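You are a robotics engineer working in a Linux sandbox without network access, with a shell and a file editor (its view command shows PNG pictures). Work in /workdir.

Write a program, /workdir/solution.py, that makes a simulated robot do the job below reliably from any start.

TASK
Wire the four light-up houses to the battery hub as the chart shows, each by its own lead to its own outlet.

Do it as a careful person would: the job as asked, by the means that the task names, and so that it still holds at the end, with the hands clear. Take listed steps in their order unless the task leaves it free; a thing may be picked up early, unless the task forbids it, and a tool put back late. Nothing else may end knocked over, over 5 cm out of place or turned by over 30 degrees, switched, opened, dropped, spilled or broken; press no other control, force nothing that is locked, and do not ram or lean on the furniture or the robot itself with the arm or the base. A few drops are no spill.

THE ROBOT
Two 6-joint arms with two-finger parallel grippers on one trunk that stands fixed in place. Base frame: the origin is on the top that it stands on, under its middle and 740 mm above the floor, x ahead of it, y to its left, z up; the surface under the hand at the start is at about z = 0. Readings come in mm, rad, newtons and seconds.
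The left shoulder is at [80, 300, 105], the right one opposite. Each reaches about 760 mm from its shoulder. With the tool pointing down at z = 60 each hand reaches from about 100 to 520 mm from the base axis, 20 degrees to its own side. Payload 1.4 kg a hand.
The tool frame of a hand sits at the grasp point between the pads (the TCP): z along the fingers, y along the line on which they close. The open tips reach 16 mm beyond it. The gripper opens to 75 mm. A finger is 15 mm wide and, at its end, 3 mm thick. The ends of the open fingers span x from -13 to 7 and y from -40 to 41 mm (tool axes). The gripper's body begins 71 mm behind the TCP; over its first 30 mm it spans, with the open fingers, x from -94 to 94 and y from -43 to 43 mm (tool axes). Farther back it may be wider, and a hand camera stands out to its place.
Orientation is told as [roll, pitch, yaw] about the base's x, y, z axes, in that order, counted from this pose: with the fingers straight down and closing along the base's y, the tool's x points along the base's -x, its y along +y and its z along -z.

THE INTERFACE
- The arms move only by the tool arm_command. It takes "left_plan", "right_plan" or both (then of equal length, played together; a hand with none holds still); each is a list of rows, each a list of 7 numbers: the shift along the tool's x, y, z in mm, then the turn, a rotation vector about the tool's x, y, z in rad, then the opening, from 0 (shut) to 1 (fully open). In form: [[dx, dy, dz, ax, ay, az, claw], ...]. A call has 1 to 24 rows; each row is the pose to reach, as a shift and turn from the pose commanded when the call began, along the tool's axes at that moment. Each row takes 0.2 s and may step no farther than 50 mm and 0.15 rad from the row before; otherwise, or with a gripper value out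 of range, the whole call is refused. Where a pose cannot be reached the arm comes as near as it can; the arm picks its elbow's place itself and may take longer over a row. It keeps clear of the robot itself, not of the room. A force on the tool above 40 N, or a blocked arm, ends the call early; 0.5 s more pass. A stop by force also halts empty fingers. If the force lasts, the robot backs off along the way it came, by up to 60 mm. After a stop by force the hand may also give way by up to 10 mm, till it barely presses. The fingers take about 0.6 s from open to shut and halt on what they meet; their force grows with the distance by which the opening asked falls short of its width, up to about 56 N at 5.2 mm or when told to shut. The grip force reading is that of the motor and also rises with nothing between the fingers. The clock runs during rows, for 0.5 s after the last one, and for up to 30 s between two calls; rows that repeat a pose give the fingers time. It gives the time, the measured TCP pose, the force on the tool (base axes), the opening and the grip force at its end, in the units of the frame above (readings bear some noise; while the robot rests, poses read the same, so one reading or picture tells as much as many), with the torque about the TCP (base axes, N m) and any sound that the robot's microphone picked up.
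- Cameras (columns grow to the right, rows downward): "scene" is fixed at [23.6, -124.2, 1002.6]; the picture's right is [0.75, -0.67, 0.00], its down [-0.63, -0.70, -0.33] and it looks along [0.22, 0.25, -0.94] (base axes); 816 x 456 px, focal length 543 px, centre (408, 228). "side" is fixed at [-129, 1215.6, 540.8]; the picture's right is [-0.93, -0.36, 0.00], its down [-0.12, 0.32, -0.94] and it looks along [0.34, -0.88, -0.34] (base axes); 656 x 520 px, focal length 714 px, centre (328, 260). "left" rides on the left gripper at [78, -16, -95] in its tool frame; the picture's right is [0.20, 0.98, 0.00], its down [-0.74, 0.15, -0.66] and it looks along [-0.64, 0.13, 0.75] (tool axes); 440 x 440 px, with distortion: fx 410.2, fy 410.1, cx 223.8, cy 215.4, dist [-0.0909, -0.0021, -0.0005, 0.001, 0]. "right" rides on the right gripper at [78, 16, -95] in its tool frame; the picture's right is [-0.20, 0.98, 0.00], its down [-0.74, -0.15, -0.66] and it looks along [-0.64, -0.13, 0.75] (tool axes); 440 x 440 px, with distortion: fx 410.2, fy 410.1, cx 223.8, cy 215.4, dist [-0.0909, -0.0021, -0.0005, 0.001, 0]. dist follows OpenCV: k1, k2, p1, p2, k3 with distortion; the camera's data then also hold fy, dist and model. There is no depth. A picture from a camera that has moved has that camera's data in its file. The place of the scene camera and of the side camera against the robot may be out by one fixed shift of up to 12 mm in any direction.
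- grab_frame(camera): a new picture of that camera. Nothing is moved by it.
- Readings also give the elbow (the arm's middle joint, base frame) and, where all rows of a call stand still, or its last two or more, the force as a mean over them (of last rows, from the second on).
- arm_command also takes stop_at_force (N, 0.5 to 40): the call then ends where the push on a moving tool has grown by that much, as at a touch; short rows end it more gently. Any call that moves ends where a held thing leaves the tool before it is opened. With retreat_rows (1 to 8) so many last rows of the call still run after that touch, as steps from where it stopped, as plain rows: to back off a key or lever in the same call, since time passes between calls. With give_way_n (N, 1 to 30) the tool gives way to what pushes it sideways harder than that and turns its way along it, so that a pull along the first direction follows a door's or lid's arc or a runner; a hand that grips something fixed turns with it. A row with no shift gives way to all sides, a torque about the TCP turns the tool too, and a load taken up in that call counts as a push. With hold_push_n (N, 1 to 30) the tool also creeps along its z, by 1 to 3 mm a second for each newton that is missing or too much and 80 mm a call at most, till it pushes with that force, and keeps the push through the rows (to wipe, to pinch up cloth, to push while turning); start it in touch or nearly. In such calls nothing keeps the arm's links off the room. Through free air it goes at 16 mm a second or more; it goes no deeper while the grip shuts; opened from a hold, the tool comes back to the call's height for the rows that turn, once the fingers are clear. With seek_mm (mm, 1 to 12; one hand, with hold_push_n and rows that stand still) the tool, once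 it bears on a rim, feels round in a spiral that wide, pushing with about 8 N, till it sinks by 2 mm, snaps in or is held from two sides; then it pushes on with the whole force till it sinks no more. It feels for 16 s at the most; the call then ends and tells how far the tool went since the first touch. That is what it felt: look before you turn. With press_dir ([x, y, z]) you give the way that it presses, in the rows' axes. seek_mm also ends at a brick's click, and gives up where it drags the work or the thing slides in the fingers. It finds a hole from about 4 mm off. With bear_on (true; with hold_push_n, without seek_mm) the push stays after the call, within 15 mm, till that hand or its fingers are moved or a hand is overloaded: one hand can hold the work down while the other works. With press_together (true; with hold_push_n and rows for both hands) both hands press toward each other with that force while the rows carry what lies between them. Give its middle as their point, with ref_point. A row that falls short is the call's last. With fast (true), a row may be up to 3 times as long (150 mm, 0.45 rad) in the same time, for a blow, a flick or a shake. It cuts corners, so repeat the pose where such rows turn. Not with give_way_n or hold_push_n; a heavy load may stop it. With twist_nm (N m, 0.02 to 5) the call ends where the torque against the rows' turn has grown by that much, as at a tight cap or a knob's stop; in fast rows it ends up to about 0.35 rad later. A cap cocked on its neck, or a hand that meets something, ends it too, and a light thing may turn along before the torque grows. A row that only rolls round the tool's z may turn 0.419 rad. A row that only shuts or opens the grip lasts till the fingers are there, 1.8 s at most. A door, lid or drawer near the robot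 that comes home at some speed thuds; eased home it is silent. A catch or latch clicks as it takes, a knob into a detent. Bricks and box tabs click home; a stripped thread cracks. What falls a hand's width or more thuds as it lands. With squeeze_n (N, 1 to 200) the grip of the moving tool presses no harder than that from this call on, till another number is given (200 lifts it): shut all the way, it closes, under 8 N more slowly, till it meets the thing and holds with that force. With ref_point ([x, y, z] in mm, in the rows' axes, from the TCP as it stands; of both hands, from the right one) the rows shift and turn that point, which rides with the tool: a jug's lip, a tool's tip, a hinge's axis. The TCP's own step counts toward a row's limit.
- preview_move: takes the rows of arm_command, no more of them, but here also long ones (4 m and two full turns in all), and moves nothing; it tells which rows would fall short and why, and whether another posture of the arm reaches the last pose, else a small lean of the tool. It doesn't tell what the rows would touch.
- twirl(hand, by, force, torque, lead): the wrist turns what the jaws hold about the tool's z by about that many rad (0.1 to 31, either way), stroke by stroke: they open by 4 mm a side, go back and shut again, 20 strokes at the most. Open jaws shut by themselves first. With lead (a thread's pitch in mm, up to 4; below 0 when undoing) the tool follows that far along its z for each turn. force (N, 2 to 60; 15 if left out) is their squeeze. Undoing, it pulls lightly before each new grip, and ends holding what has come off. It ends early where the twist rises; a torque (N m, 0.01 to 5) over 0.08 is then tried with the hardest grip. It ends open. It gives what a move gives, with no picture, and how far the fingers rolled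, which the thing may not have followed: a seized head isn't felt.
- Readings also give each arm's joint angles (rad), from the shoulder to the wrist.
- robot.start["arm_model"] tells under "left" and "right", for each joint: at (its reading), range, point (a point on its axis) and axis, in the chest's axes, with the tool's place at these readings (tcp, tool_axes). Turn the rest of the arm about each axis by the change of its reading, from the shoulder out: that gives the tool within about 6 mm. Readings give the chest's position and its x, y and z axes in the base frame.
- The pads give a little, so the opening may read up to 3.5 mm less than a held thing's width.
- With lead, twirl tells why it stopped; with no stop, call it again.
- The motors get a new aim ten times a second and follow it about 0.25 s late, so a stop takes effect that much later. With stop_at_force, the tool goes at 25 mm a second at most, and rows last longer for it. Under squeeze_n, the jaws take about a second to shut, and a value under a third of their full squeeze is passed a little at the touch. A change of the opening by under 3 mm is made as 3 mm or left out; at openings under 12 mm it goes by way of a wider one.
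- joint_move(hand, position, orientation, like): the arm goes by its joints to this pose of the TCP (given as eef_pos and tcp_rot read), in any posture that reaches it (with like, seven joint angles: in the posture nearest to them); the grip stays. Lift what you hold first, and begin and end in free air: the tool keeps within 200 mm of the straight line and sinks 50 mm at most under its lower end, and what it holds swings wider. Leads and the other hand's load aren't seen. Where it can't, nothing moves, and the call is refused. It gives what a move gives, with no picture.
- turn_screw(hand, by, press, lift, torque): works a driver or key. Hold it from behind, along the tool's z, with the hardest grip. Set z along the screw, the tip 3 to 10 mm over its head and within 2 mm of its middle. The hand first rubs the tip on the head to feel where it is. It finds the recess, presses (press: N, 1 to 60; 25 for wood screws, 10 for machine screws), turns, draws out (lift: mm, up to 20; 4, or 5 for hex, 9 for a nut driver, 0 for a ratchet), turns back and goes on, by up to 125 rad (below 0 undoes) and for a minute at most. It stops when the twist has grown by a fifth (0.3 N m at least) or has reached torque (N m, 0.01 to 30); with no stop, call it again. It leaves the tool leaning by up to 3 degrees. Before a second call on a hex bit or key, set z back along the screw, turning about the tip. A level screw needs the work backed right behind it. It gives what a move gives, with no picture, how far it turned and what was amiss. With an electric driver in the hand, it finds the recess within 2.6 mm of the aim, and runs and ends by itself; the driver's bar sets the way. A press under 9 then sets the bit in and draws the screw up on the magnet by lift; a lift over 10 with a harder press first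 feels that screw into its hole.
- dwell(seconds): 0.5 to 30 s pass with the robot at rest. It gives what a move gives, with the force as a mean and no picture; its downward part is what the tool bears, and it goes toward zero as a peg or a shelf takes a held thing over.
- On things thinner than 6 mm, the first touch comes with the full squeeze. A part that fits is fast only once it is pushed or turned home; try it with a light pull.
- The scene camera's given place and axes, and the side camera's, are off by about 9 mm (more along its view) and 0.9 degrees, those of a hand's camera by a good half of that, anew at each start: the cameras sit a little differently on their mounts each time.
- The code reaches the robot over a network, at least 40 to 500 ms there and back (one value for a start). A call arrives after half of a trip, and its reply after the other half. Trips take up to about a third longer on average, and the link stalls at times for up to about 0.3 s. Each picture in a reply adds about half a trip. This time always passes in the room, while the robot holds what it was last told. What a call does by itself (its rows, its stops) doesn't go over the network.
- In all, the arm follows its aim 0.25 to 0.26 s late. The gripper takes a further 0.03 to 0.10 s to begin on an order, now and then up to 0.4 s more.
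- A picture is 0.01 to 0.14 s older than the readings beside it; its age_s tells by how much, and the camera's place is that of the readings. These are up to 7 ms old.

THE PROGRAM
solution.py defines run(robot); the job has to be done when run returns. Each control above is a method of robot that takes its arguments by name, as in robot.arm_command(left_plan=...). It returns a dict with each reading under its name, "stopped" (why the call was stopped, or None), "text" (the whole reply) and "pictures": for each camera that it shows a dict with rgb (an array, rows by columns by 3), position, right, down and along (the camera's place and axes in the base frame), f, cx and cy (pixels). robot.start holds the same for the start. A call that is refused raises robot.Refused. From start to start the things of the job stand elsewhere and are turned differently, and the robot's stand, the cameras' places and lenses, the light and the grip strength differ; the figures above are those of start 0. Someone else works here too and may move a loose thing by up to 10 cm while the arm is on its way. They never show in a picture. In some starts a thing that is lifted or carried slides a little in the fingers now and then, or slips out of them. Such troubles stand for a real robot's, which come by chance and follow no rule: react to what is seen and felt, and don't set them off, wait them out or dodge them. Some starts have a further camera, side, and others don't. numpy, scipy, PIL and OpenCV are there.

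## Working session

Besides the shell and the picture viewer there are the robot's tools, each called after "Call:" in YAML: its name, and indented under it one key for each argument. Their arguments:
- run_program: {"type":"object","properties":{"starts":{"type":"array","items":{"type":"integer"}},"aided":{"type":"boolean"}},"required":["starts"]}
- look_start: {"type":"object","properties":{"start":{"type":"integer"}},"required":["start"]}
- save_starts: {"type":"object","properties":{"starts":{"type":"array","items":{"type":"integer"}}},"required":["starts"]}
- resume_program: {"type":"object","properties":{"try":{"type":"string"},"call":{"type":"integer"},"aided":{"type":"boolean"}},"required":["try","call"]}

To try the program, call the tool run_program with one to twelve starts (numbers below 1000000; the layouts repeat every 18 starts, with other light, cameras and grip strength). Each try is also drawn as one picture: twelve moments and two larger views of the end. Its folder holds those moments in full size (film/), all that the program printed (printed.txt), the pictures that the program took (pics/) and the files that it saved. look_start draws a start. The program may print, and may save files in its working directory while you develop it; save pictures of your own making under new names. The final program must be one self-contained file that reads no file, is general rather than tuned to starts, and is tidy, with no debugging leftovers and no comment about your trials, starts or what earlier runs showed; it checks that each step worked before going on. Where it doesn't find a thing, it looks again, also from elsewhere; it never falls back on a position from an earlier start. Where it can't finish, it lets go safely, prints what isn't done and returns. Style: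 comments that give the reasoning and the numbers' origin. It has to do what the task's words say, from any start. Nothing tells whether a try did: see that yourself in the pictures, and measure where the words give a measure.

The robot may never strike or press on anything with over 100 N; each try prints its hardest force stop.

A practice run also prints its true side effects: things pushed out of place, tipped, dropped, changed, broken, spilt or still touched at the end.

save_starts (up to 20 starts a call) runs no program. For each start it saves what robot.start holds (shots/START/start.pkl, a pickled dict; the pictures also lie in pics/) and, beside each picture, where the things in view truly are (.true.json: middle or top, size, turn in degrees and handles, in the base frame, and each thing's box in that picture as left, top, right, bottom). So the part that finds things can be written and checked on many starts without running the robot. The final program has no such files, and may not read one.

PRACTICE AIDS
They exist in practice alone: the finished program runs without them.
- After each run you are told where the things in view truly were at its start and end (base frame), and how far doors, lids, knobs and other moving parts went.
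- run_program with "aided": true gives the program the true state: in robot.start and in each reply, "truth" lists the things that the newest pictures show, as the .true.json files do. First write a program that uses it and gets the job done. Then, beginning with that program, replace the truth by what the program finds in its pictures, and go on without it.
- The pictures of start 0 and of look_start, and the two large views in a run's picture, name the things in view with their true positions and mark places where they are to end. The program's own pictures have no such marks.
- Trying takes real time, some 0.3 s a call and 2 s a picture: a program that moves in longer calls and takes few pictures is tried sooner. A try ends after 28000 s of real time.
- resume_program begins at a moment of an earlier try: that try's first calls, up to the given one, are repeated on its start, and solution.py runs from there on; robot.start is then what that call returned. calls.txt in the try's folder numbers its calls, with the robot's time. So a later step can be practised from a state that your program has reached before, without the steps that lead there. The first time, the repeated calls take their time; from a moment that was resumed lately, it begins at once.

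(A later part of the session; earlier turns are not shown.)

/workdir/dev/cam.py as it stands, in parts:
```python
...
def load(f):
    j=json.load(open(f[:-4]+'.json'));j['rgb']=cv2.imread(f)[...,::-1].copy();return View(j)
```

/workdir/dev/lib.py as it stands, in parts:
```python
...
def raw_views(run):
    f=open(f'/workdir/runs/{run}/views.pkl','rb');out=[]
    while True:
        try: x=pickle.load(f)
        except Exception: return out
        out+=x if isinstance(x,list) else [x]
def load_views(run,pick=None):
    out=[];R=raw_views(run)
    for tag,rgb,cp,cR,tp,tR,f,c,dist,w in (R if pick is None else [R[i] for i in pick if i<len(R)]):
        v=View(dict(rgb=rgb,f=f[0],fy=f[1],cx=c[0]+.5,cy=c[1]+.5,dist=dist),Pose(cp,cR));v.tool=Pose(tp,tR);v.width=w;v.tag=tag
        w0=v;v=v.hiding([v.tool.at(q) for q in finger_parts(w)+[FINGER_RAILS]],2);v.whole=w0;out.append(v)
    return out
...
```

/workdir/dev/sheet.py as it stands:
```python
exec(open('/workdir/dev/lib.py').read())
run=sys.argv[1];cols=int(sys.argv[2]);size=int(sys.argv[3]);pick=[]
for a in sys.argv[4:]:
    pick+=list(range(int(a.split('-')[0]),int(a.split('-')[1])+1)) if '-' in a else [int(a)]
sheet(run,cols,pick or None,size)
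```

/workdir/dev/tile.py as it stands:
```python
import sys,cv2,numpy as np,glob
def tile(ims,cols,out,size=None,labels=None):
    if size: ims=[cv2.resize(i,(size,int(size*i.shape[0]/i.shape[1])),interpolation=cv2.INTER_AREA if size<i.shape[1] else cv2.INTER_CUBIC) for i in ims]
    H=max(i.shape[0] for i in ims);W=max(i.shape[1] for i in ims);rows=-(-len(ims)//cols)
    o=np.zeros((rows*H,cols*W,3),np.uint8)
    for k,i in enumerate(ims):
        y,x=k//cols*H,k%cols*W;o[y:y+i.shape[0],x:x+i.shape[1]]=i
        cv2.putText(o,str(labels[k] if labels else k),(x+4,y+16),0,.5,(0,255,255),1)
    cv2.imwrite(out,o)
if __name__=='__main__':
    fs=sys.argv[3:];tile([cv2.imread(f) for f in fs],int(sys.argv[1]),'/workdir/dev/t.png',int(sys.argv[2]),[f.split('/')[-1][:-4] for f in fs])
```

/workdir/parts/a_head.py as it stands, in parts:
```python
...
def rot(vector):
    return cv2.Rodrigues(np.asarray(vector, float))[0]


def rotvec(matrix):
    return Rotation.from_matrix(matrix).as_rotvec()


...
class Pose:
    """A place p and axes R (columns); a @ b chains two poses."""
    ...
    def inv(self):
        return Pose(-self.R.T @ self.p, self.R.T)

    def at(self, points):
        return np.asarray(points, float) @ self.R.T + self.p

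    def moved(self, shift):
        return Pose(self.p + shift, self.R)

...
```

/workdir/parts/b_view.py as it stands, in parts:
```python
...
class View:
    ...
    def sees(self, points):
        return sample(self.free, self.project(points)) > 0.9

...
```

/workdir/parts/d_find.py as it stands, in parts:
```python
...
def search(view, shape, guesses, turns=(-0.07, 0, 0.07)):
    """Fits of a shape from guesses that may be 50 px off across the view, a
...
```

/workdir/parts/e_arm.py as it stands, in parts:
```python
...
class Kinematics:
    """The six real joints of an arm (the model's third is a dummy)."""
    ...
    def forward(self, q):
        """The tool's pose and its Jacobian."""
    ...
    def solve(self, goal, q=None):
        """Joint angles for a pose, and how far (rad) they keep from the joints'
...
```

```bash
cd /workdir && head -c 29000 parts/h_job.py
```

```text
# ---------------------------------------------------------------- the wiring

class Grip:
    """A way to take a plug by its flanks. The fingers tilt toward its pin (or,
    turned, toward its cord) and may lean aside to keep off a plinth."""
    PLUG_IN_TILT = 0.5      # less, and the fingers' beaks meet the house; more, and the camera nears the table

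    def __init__(self, tilt, turned=False, lean=0.0, opening=34):
        # The fingertips end by the body's middle, their lowest corner 3.6 mm over the table: above the cords.
        hand = hand_pose([2 * np.cos(tilt) - 16 * np.sin(tilt) - 1.6, 0,
                          16 * np.cos(tilt) + 7 * np.sin(tilt) - 3.9 + 8 * abs(lean)], 0, tilt)
        self.facing = Pose(R=rot(Z * np.pi * turned))
        self.tool = self.facing @ Pose(R=rot(X * lean)) @ hand
        self.held = (self.facing @ hand).inv()      # the pads roll the plug square to them
        self.opening = opening
        self.plugs_in = tilt == self.PLUG_IN_TILT and not turned
        self.cost = 3 * abs(lean) + (34 - opening) / 16 + (self.PLUG_IN_TILT - tilt) + 0.3 * turned
        self.name = f"tilt {tilt} turned {turned} lean {lean} open {opening}"  # DEBUG

    def on(self, plug, up=0, back=0):
        return (plug @ self.tool).moved(Z * up - back * (plug @ self.facing).R[:, 0])

    def over(self, plug):
        """From here the camera has the plug just above the fingertips."""
        return self.on(plug, 42, 15)


GRIPS = [Grip(tilt, turned, lean, opening) for tilt in (0.5, 0.3, 0.1) for turned in (False, True)
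         for lean, opening in ((0, 34), (0, 26), (-0.15, 26), (0.15, 26), (-0.3, 26), (0.3, 26))]
PLAIN_GRIP = GRIPS[0]

# The pin is 9 mm long. Its detent is met at 3 mm and gives way at 5.6 at the latest.
PIN_LENGTH, PIN_ENTERED, PIN_HOME = PIN_TIP - PLUG_FRONT, 1.8, 7.3


class Job:
    def __init__(self, robot):
        self.room = Room()
        self.hands = Hands(robot, self.room)
        self.colour = None          # the lead being wired
        self.held = None            # a held plug's pose in the tool's frame
        self.held_colour = None
        self.last_seen = {}         # where a plug that may have moved was last
        self.setbacks = 0           # since the last plug went in
        self.chance = np.random.default_rng(0)

    # ---- looking

    def survey(self):
        for arm in self.hands.arms:
            arm.move(Pose(arm.pose.p + [-30, 0, 35], rot(-Y * 0.25) @ arm.pose.R))
            for retry in range(4):
                if arm.eye is None:
                    arm.move(hand_pose(arm.kin.base + [250, -60 * retry * np.sign(arm.kin.base[1]), 140], 0, 0.15))
                    arm.find_camera()
            if arm.eye is None:
                raise Trouble(f"the {arm.side} camera does not show the fingers")
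        self.hands.park(self.hands.arms[1])
        self.hands.busy = self.hands.arms[0]
        find_fixtures(self.hands, self.room)
        read_chart(self.hands, self.room)
        for colour in COLOURS:
            hunt(self.hands, self.room, colour)

    def sight(self, view, fixture, guess):
        """The pose of a fixture as this view has it."""
        fit = fit_shape(view, fixture.shape, guess, spread_of([3, 3, 3, 0.02, 0.02, 0.02]), (8, 6, 4, 3, 2, 2))
        if fit.support < 0.8:
            fits = search(view, fixture.shape, [guess.moved(Y * y) for y in (-10, 10)])
            fit = max([fit] + [f for f in fits if norm(f.pose.p - guess.p) < 35], key=lambda f: f.support * min(f.count, 60))
        taken = [(fit.pose @ s.home).at(part) for s in self.room.sockets if s.fixture is fixture and s.filled
                 for part in (PLUG_BODY, PLUG_BOOT)]
        fit = fit_shape(view.hiding(taken, 3), fixture.shape, fit.pose, spread_of([3, 3, 3, 0.03, 0.03, 0.03]), (3, 2, 2))
        log("    sight", show(fit.pose), round(fit.support, 2), fit.count)
        if fit.support < 0.62 or fit.count < 30:
            raise Trouble("a socket could not be made out")
        return fit.pose

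    def check_hold(self, arm, view, fresh=False):
        """Is the plug still held, and how? The pads fix its y, its roll and its yaw."""
        if not 11.5 < arm.width < 15.5:
            raise Trouble(f"the {self.held_colour} plug is not held well: the fingers are {arm.width:.1f} mm apart")
        shape, guess = held_shape(self.held_colour, view.tool), view.tool @ self.held
        known = fit_shape(view.whole, shape, guess, spread_of([0.1] * 3 + [0.002] * 3), (2,))
        best = known
        if fresh or known.support < 0.75:
            free = spread_of([3, 0.15, 3, 0.03, 0.08, 0.015], guess.R)
            best = fit_shape(view.whole, shape, guess, free, (6, 4, 3, 2, 2))
            if best.support < 0.7:
                begins = [guess @ Pose([x, 0, z], rot(Y * pitch))
                          for x, z, pitch in itertools.product((-5, 0, 5), (-3, 0, 3), (-0.25, 0, 0.25))]
                best = max([best] + [fit_shape(view.whole, shape, b, free, (6, 4, 3, 2, 2)) for b in begins],
                           key=lambda fit: fit.support)
        # A white plug before a white plinth shows few edges: only a clearly better fit means that it slid.
        if fresh or best.support > known.support + 0.15:
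            self.held = view.tool.inv() @ best.pose
        log("    hold", show(PLAIN_GRIP.tool @ self.held), "w", arm.width, "known", round(known.support, 2), "best", round(best.support, 2), best.count, when=best is not known)

    def inspect(self, view, socket, guess):
        """Sees from the free hand whether a plug is in the socket and how deep;
        gives its pose."""
        seat = self.sight(view, socket.fixture, guess) @ socket.home
        along = spread_of([2, 0.5, 0.5, 0.05, 0.02, 0.02], seat.R)
        fit = max((fit_shape(view, seated_shape(socket.colour), seat @ Pose(-X * out), along, (4, 3, 2, 2))
                   for out in (0, 3.5, 7)), key=lambda f: f.support)
        inside = sample(view.likeness(socket.colour), view.project(fit.pose.at(box((-12, -4, 3), (8, 4, 7))))).mean()
        socket.filled = fit.support > 0.45 and inside > 0.4
        socket.depth = PIN_LENGTH + (seat.inv() @ fit.pose).p[0] if socket.filled else 0.0
        socket.checked = True
        log("  inspect", socket.colour, socket.name, show(seat.inv() @ fit.pose), "support", round(fit.support, 2), fit.count, "inside", round(float(inside), 2))
        return fit.pose

    # ---- choosing

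    def room_for(self, arm, grip, plug, but=None, slack=0.12):
        """The clearance of this grip on a plug at this pose; very low if the arm cannot reach."""
        if min(arm.kin.solve(pose)[1] for pose in (grip.on(plug), grip.over(plug))) < slack:
            return -99
        clearance = self.hands.clearance(arm, grip.opening, but)
        return min(clearance(grip.on(plug)), clearance(grip.over(plug)))

    def sockets_for(self, arm, colour):
        return [s for s in self.room.open_sockets(colour) if arm.kin.solve(PLAIN_GRIP.on(s.seat))[1] > 0.15]

    def in_the_way(self, socket):
        """Loose plugs that would be hard to get at under a plug in this socket."""
        return [p for p in self.room.plugs if (abs((socket.seat.inv() @ p.pose).p[:2]) < [45, 30]).all()]

    def resting_place(self, arm, held, colour, start, but=None):
        """A free spot and a heading at which this hand can lay a plug down, and a
        hand that reaches its socket can take it up with the plain grip."""
        room = self.room
        cords = sum(room.cords[c] * (0.2 if c == colour else 1) for c in COLOURS).reshape(len(set(room.cells[:, 0])), -1)
        cords = cv2.GaussianBlur(cords, (0, 0), 3.5).ravel()
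        good = (room.cells[:, :2] % 20 == 0).all(axis=1) & (abs(room.before_row(room.cells) - 165) < 80)
        good &= (room.cells[:, 1] > room.span[0] + 80) & (room.cells[:, 1] < room.span[1] - 80)
        for other in room.plugs:
            good &= (other is but) | (np.linalg.norm(room.cells - other.pose.p, axis=1) > 62)
        for socket in room.sockets:
            if socket.filled and socket.colour == colour:
                good &= np.linalg.norm(room.cells - socket.seat.p, axis=1) < 330      # the cord is 470 mm long
        seats = np.array([s.seat.p for s in room.open_sockets(colour)])
        options = [(12 * cord + norm(cell - start.p) / 120 + np.linalg.norm(seats - cell, axis=1).min() / 300
                    + 0.4 * abs(wrap(heading - start.heading)) + 0.3 * self.setbacks * self.chance.random(),
                    level(cell * [1, 1, 0] + Z * PLUG_HALF, heading))
                   for cell, cord in zip(room.cells[good], cords[good]) for heading in np.arange(-4, 5) * 0.3]
        takers = [a for a in self.hands.arms if self.sockets_for(a, colour)]
        clearance = self.hands.clearance(arm, 34, but)
        for _, place in sorted(options, key=lambda option: option[0]):
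            # The cord may turn the plug a little once it is let go.
            if (arm.kin.solve(place @ held.inv())[1] > 0.15 and arm.kin.solve((place @ held.inv()).moved(Z * 60))[1] > 0.05
                    and clearance(place @ held.inv()) > 10
                    and any(all(self.room_for(a, PLAIN_GRIP, place @ Pose(R=rot(Z * turn)), but, 0.2) > 8
                                for turn in (-0.35, 0.35)) for a in takers)):
                return place
        return None

    def choose(self, plugs, aside=False):
        """The best of these plugs to take next, the hand and the grip, and the
        socket; no socket if the plug has to be laid down and taken afresh."""
        options = []
        for plug, arm, grip in itertools.product(plugs, self.hands.arms, GRIPS):
            clearance = self.room_for(arm, grip, plug.pose, plug)
            if clearance < -1:
                continue
            cost = (grip.cost + 0.5 * max(0, 5 - clearance) + self.room.before_row(plug.pose.p) / 150
                    + 0.2 * (arm is not self.hands.busy) + self.setbacks * self.chance.random())
            options.append((cost + 3, plug, arm, grip, None))
            for socket in self.sockets_for(arm, plug.colour) if grip.plugs_in and not aside else []:
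                options.append((cost + norm(socket.seat.p - plug.pose.p) / 400 + norm(socket.seat.p - arm.kin.base) / 200 - 2
                                + 4 * any(p is not plug for p in self.in_the_way(socket)), plug, arm, grip, socket))
        for cost, plug, arm, grip, socket in sorted(options, key=lambda option: option[0])[:25]:
            if socket or self.resting_place(arm, grip.held, plug.colour, plug.pose, plug):
                log("CHOOSE", plug.colour, plug.pose.p.round(), round(np.degrees(plug.pose.heading)), arm.side, grip.name, socket and socket.name, round(cost, 1))
                return plug, arm, grip, socket
        raise Trouble(f"no hand can get at a {plugs[0].colour} plug")

    # ---- handling

    def close_on(self, arm, grip, colour, pose, locate, but):
        """From over a plug, goes down round it by sight and grips it."""
        clearance = self.hands.clearance(arm, grip.opening, but)
        for step, up in enumerate((16, 0, 0, 0)):
            miss = pose.R.T @ (grip.on(pose).p - arm.pose.p)
            if step > 1 and (abs(miss) < [2, 2.5, 1.3]).all():
                break
            if clearance(grip.on(pose)) < -4:
                raise Trouble(f"there is no room for the fingers by the {colour} plug")
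            arm.move(grip.on(pose, up), 60, grip.opening, learn=up > 0)
            pose = locate(arm.look(), pose)
            log("   down", up, "miss", (pose.R.T @ (grip.on(pose).p - arm.pose.p)).round(1), np.degrees(rotvec(pose.R.T @ grip.on(pose).R @ arm.pose.R.T @ pose.R)).round(1))
        self.held, self.held_colour = Pose((arm.pose.inv() @ pose).p * [1, 0, 1], grip.held.R), colour
        arm.fingers(0)
        self.check_hold(arm, arm.look(), True)

    def pick(self, arm, plug, grip):
        def locate(view, pose):
            near = [f for f in find_plugs(view, plug.colour) if norm(f.pose.p - pose.p) < 15]
            fit = near[0] if near else fit_plug(view, plug.colour, pose)
            if fit.rating < 0.4:
                raise Trouble(f"the {plug.colour} plug is no longer where it was")
            return fit.pose

        over = grip.over(plug.pose)
        self.hands.travel(arm, over, 75 if self.hands.clearance(arm, 75, plug)(over) > 5 else grip.opening, plug)
        shown = self.room.note(arm.look())
        self.forget(plug)
        if plug not in shown:
            raise Trouble(f"the {plug.colour} plug is no longer where it was")
        self.close_on(arm, grip, plug.colour, plug.pose, locate, None)
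        arm.move(arm.pose.moved(Z * 50), 120)
        self.check_hold(arm, arm.look(), True)
        # The cord drags the lead's other plug along.
        for other in self.room.loose(plug.colour):
            self.forget(other)
        for socket in self.room.sockets:
            socket.checked = False

    def forget(self, plug):
        self.room.plugs = [p for p in self.room.plugs if p is not plug]
        self.last_seen[plug.colour] = plug.pose.p

    def let_go(self, arm):
        """Takes the strain off, opens just wide enough to clear a neighbour, and rises."""
        arm.move(arm.pose, learn=False)
        self.held = None
        arm.fingers(31)
        ahead = arm.pose.R[:, 2] * [1, 1, 0]
        arm.move(arm.pose.moved(Z * 48 - 35 * ahead), 100)

    def lay_down(self, arm):
        place = self.resting_place(arm, self.held, self.held_colour, arm.pose @ self.held)
        if place is None:
            raise Trouble(f"there is no place to lay the {self.held_colour} plug")
        log("  lay at", place.p, round(np.degrees(place.heading)))
        goal = place @ self.held.inv()
        # Coming in pin first leaves the cord trailing straight behind.
        self.hands.travel(arm, goal.moved(Z * 40 - 25 * place.R[:, 0]))
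        arm.move(goal.moved(Z * 0.5), 70, learn=False)
        self.let_go(arm)
        self.room.plugs.append(Plug(self.held_colour, place))
        self.room.note(arm.look())

    def plug_in(self, arm, socket):
        """Lines the pin up by sight, feels it in lightly and pushes it home."""
        def goal(gap, offset=0):
            return fixture @ socket.home @ Pose(-X * (gap + PIN_LENGTH) + offset) @ self.held.inv()

        fixture = socket.fixture.pose
        self.hands.travel(arm, goal(90, Z * 25))
        self.check_hold(arm, arm.look(), True)
        # The socket takes the pin from 2.4 mm off; after a miss, try round about.
        for aside in ((0, 0, 0), (0, 0, 0), (0, 0, 1.8), (0, 0, -1.8), (0, 1.8, 0), (0, -1.8, 0)):
            if self.hands.clearance(arm, 14, socket)(socket.seat @ self.held.inv()) < -3:
                raise Trouble(f"the {socket.colour} plug sits askew in the fingers")
            for step, (gap, up) in enumerate([(45, 15)] * (fixture is socket.fixture.pose) + [(18, 0)] + [(5, 0)] * 6):
                arm.move(goal(gap, Z * up + aside), 150 if gap > 20 else 50)
                fixture, tip = self.pin_tip(arm, socket, fixture)
                if gap == 5 and norm((tip - aside)[1:]) < 0.5 + 0.1 * step:
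                    break
            since, seat = arm.q, fixture @ socket.home @ Pose(aside)
            self.press(arm, seat, since, [(-3, 0), (-2, 0), (-1, 0), (-1, 0), (0, 0), (1, 1), (2, 1.5), (3, 2), (3, 2),
                                          (3, 2), (4, 3), (5, 4), (6.5, 5.5), (8, 7), (8, 7), (8, 7)])
            if self.pin_tip(arm, socket, fixture)[1][0] > PIN_ENTERED:
                return self.push_home(arm, socket, fixture, since)
        arm.move(goal(40), 80)
        raise Trouble(f"the {socket.colour} plug did not find {socket.name}")

    def pin_tip(self, arm, socket, fixture):
        """The fixture's pose, and the place of the held plug's tip from the socket's mouth."""
        view = arm.look()
        self.check_hold(arm, view)
        plug = view.tool @ self.held
        fixture = self.sight(view.hiding([plug.at(part) for part in (PLUG_BODY, PLUG_PIN, PLUG_BOOT)], 3),
                             socket.fixture, fixture)
        tip = ((fixture @ socket.home).inv() @ plug).at(X * PIN_TIP) - X * PLUG_FRONT
        log("   tip", tip.round(1), np.degrees(rotvec(((fixture @ socket.home).inv() @ plug).R)).round(1))
        return fixture, tip

    def press(self, arm, seat, since, rows):
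        """Each row: how deep to aim the pin, and with what force along it."""
        aims = [arm.bent(seat @ Pose(X * (depth - PIN_LENGTH)) @ self.held.inv(), seat.R[:, 0] * force,
                         seat.at(X * PLUG_FRONT), since) for depth, force in rows]
        try:
            arm.play(aims)
        except Trouble as trouble:
            log("   press:", trouble)
            # The arm takes a hard push for a block and stops pushing; the picture tells how far it got.
            pass

    def push_home(self, arm, socket, fixture, since):
        """With the pin in the socket's mouth: short pushes, each harder, until it is home."""
        socket.filled = True
        try:
            for peak in (30, 36, 42):
                self.press(arm, fixture @ socket.home, since,
                           [(PIN_LENGTH, share * peak) for share in (0.3, 0.5, 0.75, 0.95, 1, 0.8, 0.5, 0.25, 0.1, 0.1)])
                log("   pushed", peak)
                if self.pin_tip(arm, socket, fixture)[1][0] > PIN_HOME:
                    break
        finally:
            self.let_go(arm)
        self.inspect(arm.look(), socket, fixture)
        socket.checked = False
        if socket.depth < PIN_HOME:
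            raise Trouble(f"the {socket.colour} plug is not home in {socket.name}")
        self.setbacks = 0

    def push_again(self, socket):
        """Takes hold of a plug that sticks in its socket but is not home."""
        def locate(view, pose):
            return self.inspect(view, socket, pose @ socket.home.inv())

        arm = min(self.hands.arms, key=lambda a: norm(socket.seat.p - a.kin.base))
        self.hands.travel(arm, PLAIN_GRIP.over(socket.seat), PLAIN_GRIP.opening, socket)
        pose = locate(arm.look(), socket.seat)
        if socket.filled and socket.depth < PIN_HOME:
            self.close_on(arm, PLAIN_GRIP, socket.colour, pose, locate, socket)
            fixture = self.pin_tip(arm, socket, pose @ socket.home.inv())[0]
            self.push_home(arm, socket, fixture, arm.kin.solve(arm.pose.moved(-X * 5), arm.q)[0])

    # ---- the whole job

    def free_hand(self):
        """After a setback: lays down what is still held, and gets the fingers off the table."""
        arm = self.hands.busy
        if self.held is not None and 11.5 < arm.width < 15.5 and arm.pose.p[2] > 35:
            try:
                return self.lay_down(arm)
            except Trouble:
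                if arm.width > 11.5:
                    arm.move(arm.pose.moved(-X * max(0, 70 - self.room.before_row(arm.pose.p))), 80)
                    arm.move(arm.pose.moved(Z * (PLUG_HALF + 3 - (arm.pose @ self.held).p[2])), 60, learn=False)
        if self.held is not None:
            self.last_seen[self.held_colour] = arm.pose.p * [1, 1, 0]
        if self.held is not None or (arm and arm.pose.p[2] < 50):
            self.let_go(arm)

    def wire_one_end(self):
        room = self.room
        open_leads = [c for c in COLOURS if room.open_sockets(c)]
        if self.colour not in open_leads or (self.setbacks and self.setbacks % 4 == 0):
            # Plugs near the sockets first: later they would lie under other leads.
            self.colour = min(open_leads, key=lambda c: (c == self.colour, min(
                [room.before_row(p.pose.p) for p in room.loose(c)] or [300])))
        if not room.loose(self.colour) or len(room.open_sockets(self.colour)) == 2:
            hunt(self.hands, room, self.colour, self.last_seen.pop(self.colour, None), 0.7 * np.sin(2 * self.setbacks))
        if not room.loose(self.colour):
            raise Trouble(f"the {self.colour} plug was not found")
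        plug, arm, grip, socket = self.choose(room.loose(self.colour))
        blocking = [p for p in (self.in_the_way(socket) if socket and not self.setbacks else []) if p is not plug]
        if blocking:
            plug, arm, grip, socket = self.choose(blocking, aside=True)
        self.pick(arm, plug, grip)
        if socket:
            self.plug_in(arm, socket)
        else:
            self.lay_down(arm)

    def check_fixture(self, fixture):
        sockets = [s for s in self.room.sockets if s.fixture is fixture]
        view = self.hands.look_at(np.mean([s.seat.p for s in sockets], axis=0), 220, (0.15, 0.3, 0.45),
                                  fixture.pose.heading, 0.3 * np.sin(2 * self.setbacks), 0.3)
        if view is None:
            raise Trouble("there is no place to look at a socket from")
        for socket in sockets:
            self.inspect(view, socket, fixture.pose)

    def wire(self):
        for _ in range(80):
            sockets = self.room.sockets
            try:
                self.free_hand()
                shallow = [s for s in sockets if s.filled and s.depth < PIN_HOME]
                if shallow and self.setbacks % 4 < 3:
                    self.push_again(shallow[0])
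                elif not all(s.filled for s in sockets):
                    self.wire_one_end()
                elif not all(s.checked for s in sockets):
                    self.check_fixture(min((s.fixture for s in sockets if not s.checked), key=lambda f: f.pose.p[1]))
                elif shallow:
                    self.push_again(shallow[0])
                else:
                    return
            except Trouble as trouble:
                print("setback:", trouble)
                log("SETBACK", trouble)
                self.setbacks += 1
                if self.setbacks > 14:
                    return

    def finish(self):
        for _ in range(3):
            try:
                self.free_hand()
                if self.hands.busy:
                    self.hands.park(self.hands.busy)
            except Trouble as trouble:
                print("setback:", trouble)
        undone = [f"{s.colour} lead to {s.name}" for s in self.room.sockets if s.depth < PIN_HOME]
        if undone or not self.room.sockets:
            print("not done:", ", ".join(undone) or "no lead is wired")
        else:
            print("all eight plugs are home")


def run(robot):
    job = Job(robot)
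    try:
        job.survey()
        job.wire()
    except Trouble as trouble:
        print("gave up:", trouble)
    job.finish()
```

View /workdir/start0/pics/000_scene.png

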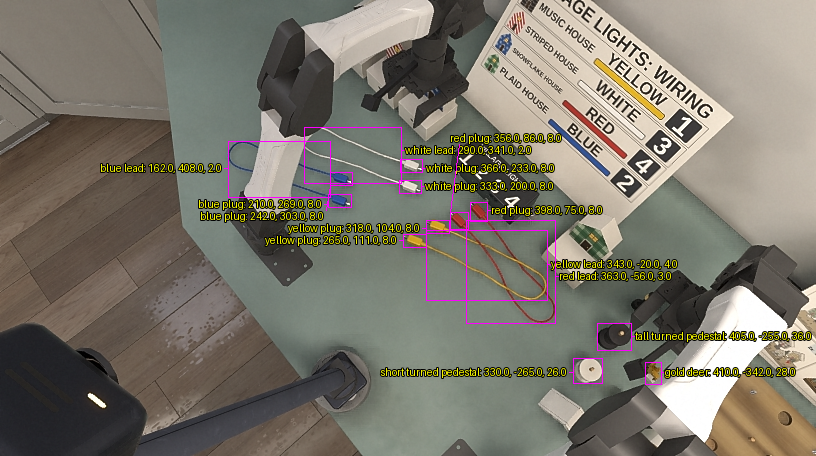

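```bash
cd /workdir && ls runs shots | head -60; ls runs/014_start12; cat runs/014_start12/log.txt | sed -n 1,400p | awk '$1>=340 && $1<=400' | cut -c1-200
```

```text
runs:
002_start0
003_start0
004_start0
004_start2
005_start0
006_start0
007_start1
008_start3
008_start5
008_start6
008_start7
008_start8
009_start5
010_start3
010_start5
010_start7
011_start5
011_start7
012_start5
012_start8
013_start0
013_start1
013_start14
014_start12
014_start3

shots:
0
1
10
11
12
13
14
15
16
17
2
3
4
5
6
7
8
9
calls.txt
film
film.png
log.txt
pics
printed.txt
solution.py
views.pkl
  345 v101     sight [429.5 300.9   6.5] [-0.1 -3.3  5.4] 1.0 171
  345 v101   inspect white its house [-0.9  0.2  0.1] [1.  -1.1 -0.2] support 1.0 93 inside 1.0
  348 v101   travel left 1 legs to [320. 208. 143] miss [-1.6 -0.7  0.3]
  348 v102  hunt white [360.  200.    7.5] True
  348 v102    note white [[373,201, 8], -90, np.float32(0.81), 78)]
  348 v102 SETBACK no hand can get at a white plug
  348 v102 SETBACK no hand can get at a white plug
  348 v102 SETBACK no hand can get at a white plug
  348 v102 SETBACK no hand can get at a white plug
  348 v102 CHOOSE yellow [297. -23.   1] 83 right tilt 0.5 turned False lean 0 open 26 outlet 1 2.8
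  352 v102   travel left 1 legs to [290. 380. 190] miss [0.3 -2.1  1.6]
  359 v102   travel right 2 legs to [294. -46.  56] miss [0.7 -2.6 -3.5]
  359 v103    note yellow [[280,-20,12], 75, np.float32(0.84), 72), [242, 8,12], 79, np.float32(0.72), 48)]
  361 v104    down 16 miss [-1.2   7.  -14.2] [-0.5  0.  -0.3]
  363 v105    down 0 miss [-1.3   8.3 -11.3] [-0.9  1.7  0.2]
  366 v106    down 0 miss [-1.3   7.4 -12.2] [1.3 0.4 0.8]
  368 v107    down 0 miss [-1.2   7.2 -12.2] [1.5 0.6 0.8]
  370 v108 SETBACK the yellow plug is not held well: the fingers are 0.0 mm apart
  378 v108   travel right 1 legs to [246. -35. 146] miss [-0.6 -0.3  0.4]
  378 v109  hunt yellow [280.  -20.    7.5] True
  378 v109    note yellow [[242,10,10], 75, np.float32(0.91), 81), [284,-15,10], 74, np.float32(0.87), 78)]
  378 v109 CHOOSE yellow [242.  10.  10] 75 right tilt 0.5 turned False lean 0 open 26 outlet 1 2.7
  382 v109   travel right 1 legs to [236. -11.  66] miss [1.3 -0.5 -0.9]
  382 v110    note yellow [[281,-17,14], 74, np.float32(0.89), 93), [240,10,14], 75, np.float32(0.89), 78)]
  384 v111    down 16 miss [-1.3   3.9 -13.8] [-0.8 -1.  -0.3]
  386 v112    down 0 miss [-21.   -0.2  -2.4] [-8.3    2.  -177.9]
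  386 v112 SETBACK a pose is out of reach
  394 v112   travel right 1 legs to [208. -20. 146] miss [-2.6 -1.1  0.3]
  394 v113  hunt yellow [240.    0.    7.5] True
  394 v113    note yellow [[240,11,11], 75, np.float32(0.91), 74), [282,-14,10], 73, np.float32(0.85), 71)]
  394 v113 CHOOSE yellow [282. -14.  10] 73 right tilt 0.5 turned False lean -0.15 open 26 outlet 1 2.9
  400 v113   travel right 2 legs to [274. -35.  66] miss [-0.3  0.7 -1.9]
  400 v114    note yellow [[242, 9,14], 75, np.float32(0.85), 65), [283,-18,14], 74, np.float32(0.85), 80)]
```

```bash
cd /workdir && python3 dev/sheet.py 014_start12 4 400 103-108 111 112
```

```text
(no output)
```

View /workdir/dev/t.png

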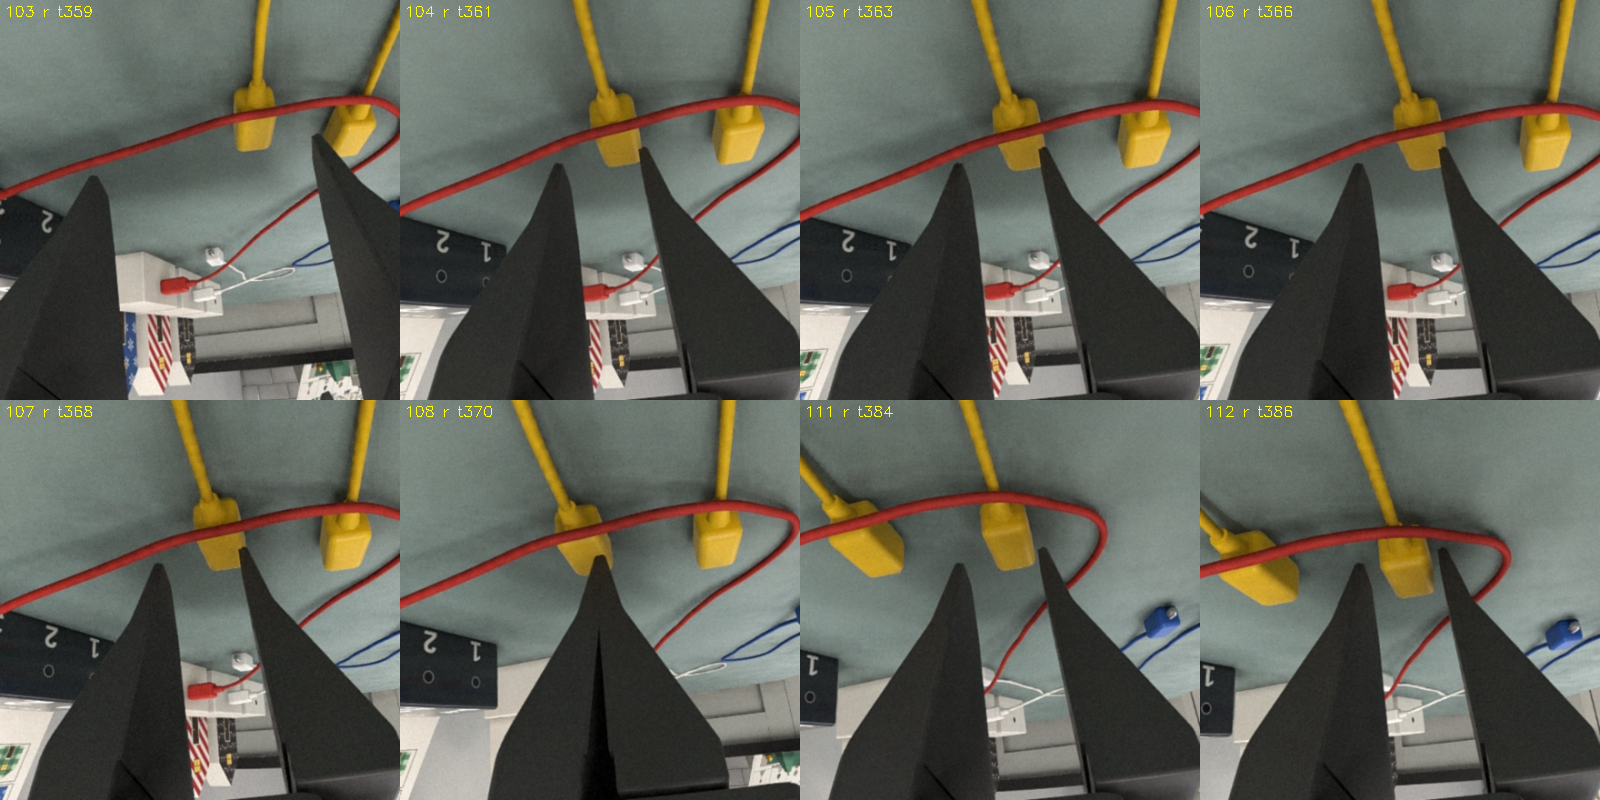

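```bash
cd /workdir && cat dev/t2.py; ls shots/0 shots/0/pics; python3 - <<'E'
import json,glob
for s in range(18):
    T={}
    for f in glob.glob(f'shots/{s}/pics/*.true.json'):
        j=json.load(open(f))
        L=j if isinstance(j,list) else j.get('things',j)
        for t in L:
            p=t.get('middle') or t.get('top') or t.get('at')
            T[(t['name'],tuple(round(v) for v in p))]=t
    hub=[k[1] for k in T if 'hub' in k[0]]
    hy=hub[0][1] if hub else 0
    print(s,'hub',hy,' '.join(f"{k[0][0]}({k[1][0]},{k[1][1]-hy})" for k in sorted(T) if 'plug' in k[0]))
E
```

```text
exec(open('/workdir/dev/lib.py').read())
import re
from scipy.optimize import least_squares
for run,s in (('014_start3',3),('014_start12',12),('013_start0',0),('013_start14',14)):
    hub={0:100,14:290}.get(s,0)
    st=pickle.load(open(f'shots/{s}/start.pkl','rb'));obs={'l':[],'r':[]}
    R=raw_views(run);ids=[i for i,r in enumerate(R) if r[-1]>20]
    for v in load_views(run,ids):
        if abs(np.arctan2(v.pose.R[1,2],v.pose.R[0,2]))>.9 or v.tool.p[0]<300 or v.tool.p[2]>200: continue
        for y,sh in ((0,hub_shape),(200,house_shape),(300,house_shape),(400,house_shape),(-210,house_shape)):
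            if abs(hub+y-v.tool.p[1])>110: continue
            F=[f for f in search(v,sh,[Pose([425,hub+y,0])]) if f.support>.85 and f.count>120 and abs(f.pose.p[1]-hub-y)<40]
            if F: obs[v.tag.split()[1]].append((v.tool,v.tool.inv()@F[0].pose,Pose([425,hub+y,0])))
    for side in ('left','right'):
        O=obs[side[0]]
        if len(O)<2: continue
        k=Kinematics(st,side);Q=[k.solve(t)[0] for t,_,_ in O]
        def res(x,w=100):
            out=[]
            for q,(t,rel,true) in zip(Q,O):
                T=k.forward(q+x[:6])[0];G=true@rel.inv();out.append(np.r_[T.p-G.p,w*rotvec(T.R@G.R.T)])
            return np.array(out)
        r0=res(np.zeros(6),57.3);x=least_squares(lambda x:np.r_[res(x).ravel(),x*10],np.zeros(6)).x;r=res(x,57.3)
        print(run,side,len(O),'offsets deg',np.degrees(x).round(1),'\n   before rms',np.sqrt((r0**2).mean(0)).round(1),'after',np.sqrt((r**2).mean(0)).round(1))
shots/0:
pics
start.pkl

shots/0/pics:
000_left.json
000_left.png
000_left.true.json
000_right.json
000_right.png
000_right.true.json
000_scene.json
000_scene.png
000_scene.true.json
000_side.json
000_side.png
000_side.true.jsonTraceback (most recent call last):
  File "<stdin>", line 9, in <module>
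TypeError: 'NoneType' object is not iterable
```

```bash
cd /workdir && head -c 700 shots/0/pics/000_scene.true.json; python3 dev/t2.py
```

```text
{"time_s": 0.0, "things": [{"name": "yellow lead", "centre": [343.0, -20.0, 4.0], "corners": [[327.0, 85.0, 8.0], [275.0, 92.0, 8.0], [360.0, -118.0, 5.0], [396.0, -105.0, 5.0]], "top_z": 8.0, "box": [426, 230, 547, 300]}, {"name": "yellow plug", "centre": [265.0, 111.0, 8.0], "size": [15.0, 15.0, 46.0], "yaw": 140.0, "tilt": 90, "foot_top_z": [0.0, 15.0], "box": [403, 234, 426, 247]}, {"name": "yellow plug", "centre": [318.0, 104.0, 8.0], "size": [15.0, 15.0, 46.0], "yaw": -110.0, "tilt": 90, "foot_top_z": [0.0, 15.0], "box": [426, 220, 449, 233]}, {"name": "white lead", "centre": [290.0, 341.0, 2.0], "corners": [[272.0, 436.0, 2.0], [234.0, 423.0, 2.0], [324.0, 219.0, 8.0], [357.0, 253.0, 014_start3 left 10 offsets deg [ 1.7 -0.2 -0.5 -0.3  3.6 -1.1] 
   before rms [2.2 3.3 4.5 3.  2.4 2. ] after [1.7 1.3 1.6 0.4 0.3 0.3]
014_start3 right 3 offsets deg [-2.   3.4 -3.9  4.7 -0.9 -2. ] 
   before rms [ 3.4 10.   1.5  2.2  4.   0.3] after [1.6 2.2 0.8 0.2 0.2 0.3]
014_start12 left 9 offsets deg [-1.4  2.6 -3.   3.3 -2.8 -5.7] 
   before rms [2.2 7.  2.9 1.8 3.5 4.7] after [2.7 4.2 1.7 0.4 0.5 0.3]
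014_start12 right 3 offsets deg [-1.2  2.5 -2.9  3.2 -0.6 -2. ] 
   before rms [3.8 7.  2.7 1.7 2.5 1. ] after [1.5 2.5 1.2 0.3 0.4 0.2]
013_start0 left 6 offsets deg [ 0.5  2.4 -3.   3.   1.2 -4.3] 
   before rms [4.  6.3 1.7 3.4 2.3 4.8] after [4.4 5.6 1.  0.8 0.5 0.3]
013_start14 left 7 offsets deg [ 0.   0.2 -0.8  0.2 -2.   6.2] 
   before rms [4.2 9.8 2.8 2.9 1.2 5.6] after [1.5 1.1 0.5 0.2 0.3 0.2]
```

```bash
cd /workdir && python3 - <<'E'
import json,glob
for s in range(18):
    T={}
    for f in glob.glob(f'shots/{s}/pics/*.true.json'):
        for t in json.load(open(f))['things']:
            p=t.get('centre') or t.get('top')
            if p: T[(t['name'],tuple(round(v) for v in p))]=t
    hub=[k[1] for k in T if 'hub' in k[0]]
    hy=hub[0][1] if hub else 0
    print(s,'hub',hub[:1],' '.join(f"{k[0][0]}({k[1][0]},{k[1][1]-hy})" for k in sorted(T) if 'plug' in k[0]), [k[1] for k in sorted(T) if 'house' in k[0]][:1])
    if s==0: print(sorted(set(k[0] for k in T)))
E
```

```text
0 hub [] b(210,269) b(242,303) r(356,86) r(398,75) w(333,200) w(366,233) y(265,111) y(318,104) []
['blue lead', 'blue plug', 'gold deer', 'red lead', 'red plug', 'short turned pedestal', 'tall turned pedestal', 'white lead', 'white plug', 'yellow lead', 'yellow plug']
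1 hub [] b(153,85) b(200,89) r(357,6) r(396,-14) w(316,113) w(360,99) y(220,-53) y(265,-42) []
2 hub [] b(340,234) b(385,247) r(326,48) r(363,18) w(306,155) w(352,148) y(178,84) y(215,56) []
3 hub [] b(244,201) b(290,212) r(322,-3) r(367,-14) w(315,62) w(356,84) y(237,32) y(267,-5) []
4 hub [] b(209,222) b(255,229) r(348,76) r(390,57) w(233,57) w(279,63) y(220,-53) y(265,-43) []
5 hub [] b(151,101) b(198,96) r(335,-119) r(381,-130) w(308,169) w(354,178) y(321,83) y(355,51) []
6 hub [] b(250,169) b(286,200) r(322,-58) r(368,-67) w(338,137) w(384,131) y(333,23) y(374,0) []
7 hub [] b(247,151) b(290,169) r(351,-18) r(395,-34) w(353,108) w(394,130) y(209,33) y(253,17) []
8 hub [] b(189,146) b(237,139) r(327,-70) r(369,-89) w(265,67) w(308,93) y(200,-71) y(234,-103) []
9 hub [] b(174,127) b(220,120) r(260,-28) r(306,-24) w(349,53) w(392,70) y(245,-93) y(288,-112) []
10 hub [] b(217,192) b(264,193) r(339,-1) r(386,0) w(243,49) w(283,73) y(245,-133) y(291,-137) []
11 hub [] b(318,180) b(365,176) r(342,-43) r(389,-51) w(253,115) w(298,102) y(206,-25) y(241,-56) []
12 hub [] b(155,158) b(201,154) r(340,41) r(378,14) w(320,189) w(366,200) y(243,-5) y(282,-32) []
13 hub [] b(204,164) b(249,152) r(290,-57) r(327,-86) w(252,62) w(297,49) y(198,-94) y(209,-127) []
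14 hub [] b(190,421) b(224,454) r(313,211) r(349,182) w(317,394) w(363,386) y(234,347) y(265,311) [(250, -232, 53)]
15 hub [] b(247,95) b(292,110) r(363,-71) r(387,-111) w(322,172) w(376,204) y(194,24) y(230,-6) []
16 hub [] b(213,189) b(256,206) r(321,-59) r(358,-89) w(316,126) w(345,163) y(185,-57) y(230,-43) []
17 hub [] b(241,49) b(287,56) r(308,-94) r(342,-129) w(314,161) w(358,175) y(203,-54) y(250,-54) []
```

```bash
cd /workdir && cat > dev/t3.py <<'E'
exec(open('/workdir/dev/lib.py').read())
OUT={}
for run,s in (('014_start3',3),('014_start12',12)):
    hub=0;obs=[]
    R=raw_views(run)
    for i,v in enumerate(load_views(run)):
        if abs(np.arctan2(v.pose.R[1,2],v.pose.R[0,2]))>1.2 or v.tool.p[0]<230 or v.tool.p[2]>200: continue
        for y,sh in ((0,hub_shape),(200,house_shape),(300,house_shape),(400,house_shape),(-210,house_shape)):
            g=Pose([425,hub+y,0])
            if not v.whole.sees(g.at([[0,0,32],[0,0,50]])).any(): continue
            F=[f for f in search(v,sh,[g]) if f.support>.8 and f.count>70 and abs(f.pose.p[1]-hub-y)<40]
            if F: obs.append((i,v.tag.split()[1],v.tool.p,v.tool.R,F[0].pose.p,F[0].pose.R,y,F[0].count,F[0].support,F[0].spread,v.width))
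    OUT[run]=obs;print(run,len(obs))
pickle.dump(OUT,open('dev/t3.pkl','wb'))
E
time python3 dev/t3.py
```

```text
014_start3 73
014_start12 193
real	0m49.277s
user	0m46.411s
sys	0m3.111s
```

```bash
cd /workdir && cat > dev/t4.py <<'E'
exec(open('/workdir/dev/lib.py').read())
from scipy.optimize import least_squares
OUT=pickle.load(open('dev/t3.pkl','rb'))
for run,s in (('014_start3',3),('014_start12',12)):
    st=pickle.load(open(f'shots/{s}/start.pkl','rb'))
    for side in ('left','right'):
        O=[o for o in OUT[run] if o[1]==side[0] and np.sqrt(np.trace(o[9][3:,3:]))<.02 and np.sqrt(np.trace(o[9][:3,:3]))<2.0]
        k=Kinematics(st,side);T=[Pose(o[2],o[3]) for o in O];Q=[k.solve(t)[0] for t in T];REL=[t.inv()@Pose(o[4],o[5]) for t,o in zip(T,O)]
        def res(x,w=150):
            out=[]
            for q,rel,o in zip(Q,REL,O):
                F=k.forward(q+x[:6])[0].moved(x[6:9])@Pose(x[9:12],rot(x[12:15]))@rel;out.append(np.r_[F.p-[425,o[6],0],w*rotvec(F.R)])
            return np.array(out)
        print(run,side,len(O),'raw rms',np.sqrt((res(np.zeros(15),57.3)**2).mean(0)).round(1))
        for name,pri in (('joints',[.05]*6+[1e-3]*3+[1e-3]*3+[1e-6]*3),('+base',[.05]*6+[10]*3+[1e-3]*3+[1e-6]*3),('+tool',[.05]*6+[1e-3]*3+[10]*3+[1e-6]*3),('tool6',[1e-6]*6+[1e-3]*3+[10]*3+[.1]*3),('all',[.05]*6+[10]*3+[10]*3+[.02]*3)):
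            pri=np.array(pri)
            x=pri*least_squares(lambda u:np.r_[res(u*pri).ravel(),u*2],np.zeros(15),loss='soft_l1',f_scale=2).x;r=res(x,57.3)
            print('  ',name.ljust(6),np.degrees(x[:6]).round(1),x[6:9].round(1),x[9:12].round(1),np.degrees(x[12:]).round(1),'med',(1.48*np.median(abs(r),0)).round(1),'max',abs(r).max(0).round(1)[:3])
E
python3 dev/t4.py
```

```text
014_start3 left 39 raw rms [ 6.3  5.  10.3  3.1  2.6  1.7]
   joints [ 1.9 -0.8  0.2 -0.7  3.7 -1.1] [-0. -0.  0.] [-0. -0. -0.] [-0. -0.  0.] med [2.8 0.7 1.9 0.4 0.4 0.5] max [8.2 5.4 7.3]
   +base  [ 1.2  0.2  1.1 -2.4  3.4 -1.7] [-3.7 -2.7  9.1] [-0. -0. -0.] [-0. -0.  0.] med [0.9 1.3 0.6 0.3 0.4 0.5] max [6.4 2.7 5.2]
   +tool  [ 1.2 -0.   0.7 -1.7  3.4 -1.7] [-0. -0.  0.] [-0.3 -2.8 -7. ] [-0. -0.  0.] med [1.  1.  1.2 0.3 0.5 0.5] max [6.4 4.3 6. ]
   tool6  [-0. -0. -0. -0.  0. -0.] [-0. -0. -0.] [-3.1  0.2 -4.6] [-2.4 -2.1  2.6] med [2.1 2.3 2.3 0.7 1.2 0.5] max [ 7.  11.1  4. ]
   all    [ 1.1  0.7  0.2 -1.5  3.3 -1.4] [-4.8 -2.   4.9] [-2.1 -0.6 -2.8] [ 0.  -0.8  0.2] med [0.6 0.9 0.5 0.3 0.3 0.5] max [6.1 2.2 3.9]
014_start3 right 30 raw rms [ 3.6 16.3 15.5  2.7  3.7  0.8]
   joints [-2.2  2.8 -2.8  4.2 -1.1 -2.2] [ 0. -0. -0.] [-0.  0.  0.] [-0.  0. -0.] med [2.  4.  2.1 0.5 0.3 0.8] max [4.  9.9 6.6]
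   +base  [-0.2  0.9  0.9  2.8 -0.9 -0.4] [16.8 -2.2  6.6] [-0. -0. -0.] [-0. -0.  0.] med [0.7 1.6 0.9 0.3 0.4 0.5] max [2.6 3.6 2.2]
   +tool  [-2.1  2.2 -2.6  4.5 -1.  -2. ] [ 0.  0. -0.] [-1.3  1.2  2.9] [-0.  0. -0.] med [2.4 3.8 1.8 0.5 0.3 0.8] max [4.8 8.7 4.8]
   tool6  [-0.  0.  0.  0.  0. -0.] [ 0. -0.  0.] [  2.9 -10.7   5.4] [ 0.6  3.8 -0.8] med [ 4.9 10.   2.6  1.3  1.4  0.7] max [12.5 15.9 13.7]
   all    [-0.2  1.2  0.2  3.7 -1.1 -0.3] [17.9 -2.6  0. ] [-1.4  0.4 -5. ] [-0.1 -0.6 -0. ] med [0.6 1.4 1.1 0.2 0.4 0.5] max [2.4 2.4 2.6]
014_start12 left 79 raw rms [5.6 7.  6.1 1.9 3.7 4.6]
   joints [-1.3  2.3 -2.6  3.1 -2.5 -5.5] [ 0.  0. -0.] [-0. -0.  0.] [ 0. -0.  0.] med [2.9 6.4 1.8 0.6 0.4 0.8] max [ 8.5 11.   4.1]
   +base  [-0.4  0.5  0.8  1.8 -2.5 -4.7] [12.3  2.5  6.2] [-0.  0. -0.] [ 0. -0. -0.] med [1.3 1.6 0.8 0.4 0.5 0.6] max [3.1 3.4 2.8]
   +tool  [-0.8  1.  -0.5  2.5 -2.4 -5.2] [ 0.  0. -0.] [-9.  -0.3  1.1] [ 0. -0.  0.] med [1.  1.7 1.4 0.5 0.4 0.7] max [3.8 5.6 4.2]
   tool6  [ 0.  0.  0.  0. -0. -0.] [-0. -0. -0.] [0.8 5.3 2.3] [0.7 2.6 4.4] med [ 2.8 11.8  3.6  2.8  1.2  1.4] max [10.4 19.7 11.4]
   all    [-0.7  0.7 -0.3  3.  -2.8 -4.6] [10.5  1.9 -2.9] [-2.9  0.4 -4.3] [ 0.1 -0.6  0.4] med [0.8 1.4 0.6 0.3 0.4 0.6] max [3.3 2.8 1.5]
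014_start12 right 75 raw rms [ 3.6 10.2 12.1  2.5  1.5  1.3]
   joints [-0.8  1.6 -1.7  2.9  0.3 -1.8] [ 0. -0.  0.] [-0.  0.  0.] [-0. -0. -0.] med [3.6 1.9 1.6 0.3 0.4 0.7] max [7.4 6.5 3.8]
   +base  [ 0.4  0.7  1.   1.2  0.3 -0.8] [12.3 -1.9  7.1] [-0.  0.  0.] [-0. -0. -0.] med [2.  1.4 1.1 0.4 0.3 0.6] max [4.6 4.6 2.8]
   +tool  [-1.1  1.4 -1.1  2.5  0.2 -1.9] [ 0. -0.  0.] [-2.8  2.9 -1. ] [-0. -0. -0.] med [2.1 2.1 1.4 0.3 0.5 0.8] max [5.  6.1 3.5]
   tool6  [-0.  0.  0.  0.  0. -0.] [ 0. -0. -0.] [ 5.9 -8.4  2.5] [ 0.3  2.3 -1.3] med [9.3 3.7 3.3 0.6 1.4 0.6] max [18.7 12.5 24.2]
   all    [ 0.1  0.8  0.4  1.9  0.3 -0.9] [10.9 -1.6  3.6] [-1.2  1.3 -1.4] [-0.1 -0.3 -0.1] med [1.6 1.5 1.2 0.3 0.2 0.6] max [4.9 4.1 3. ]
```

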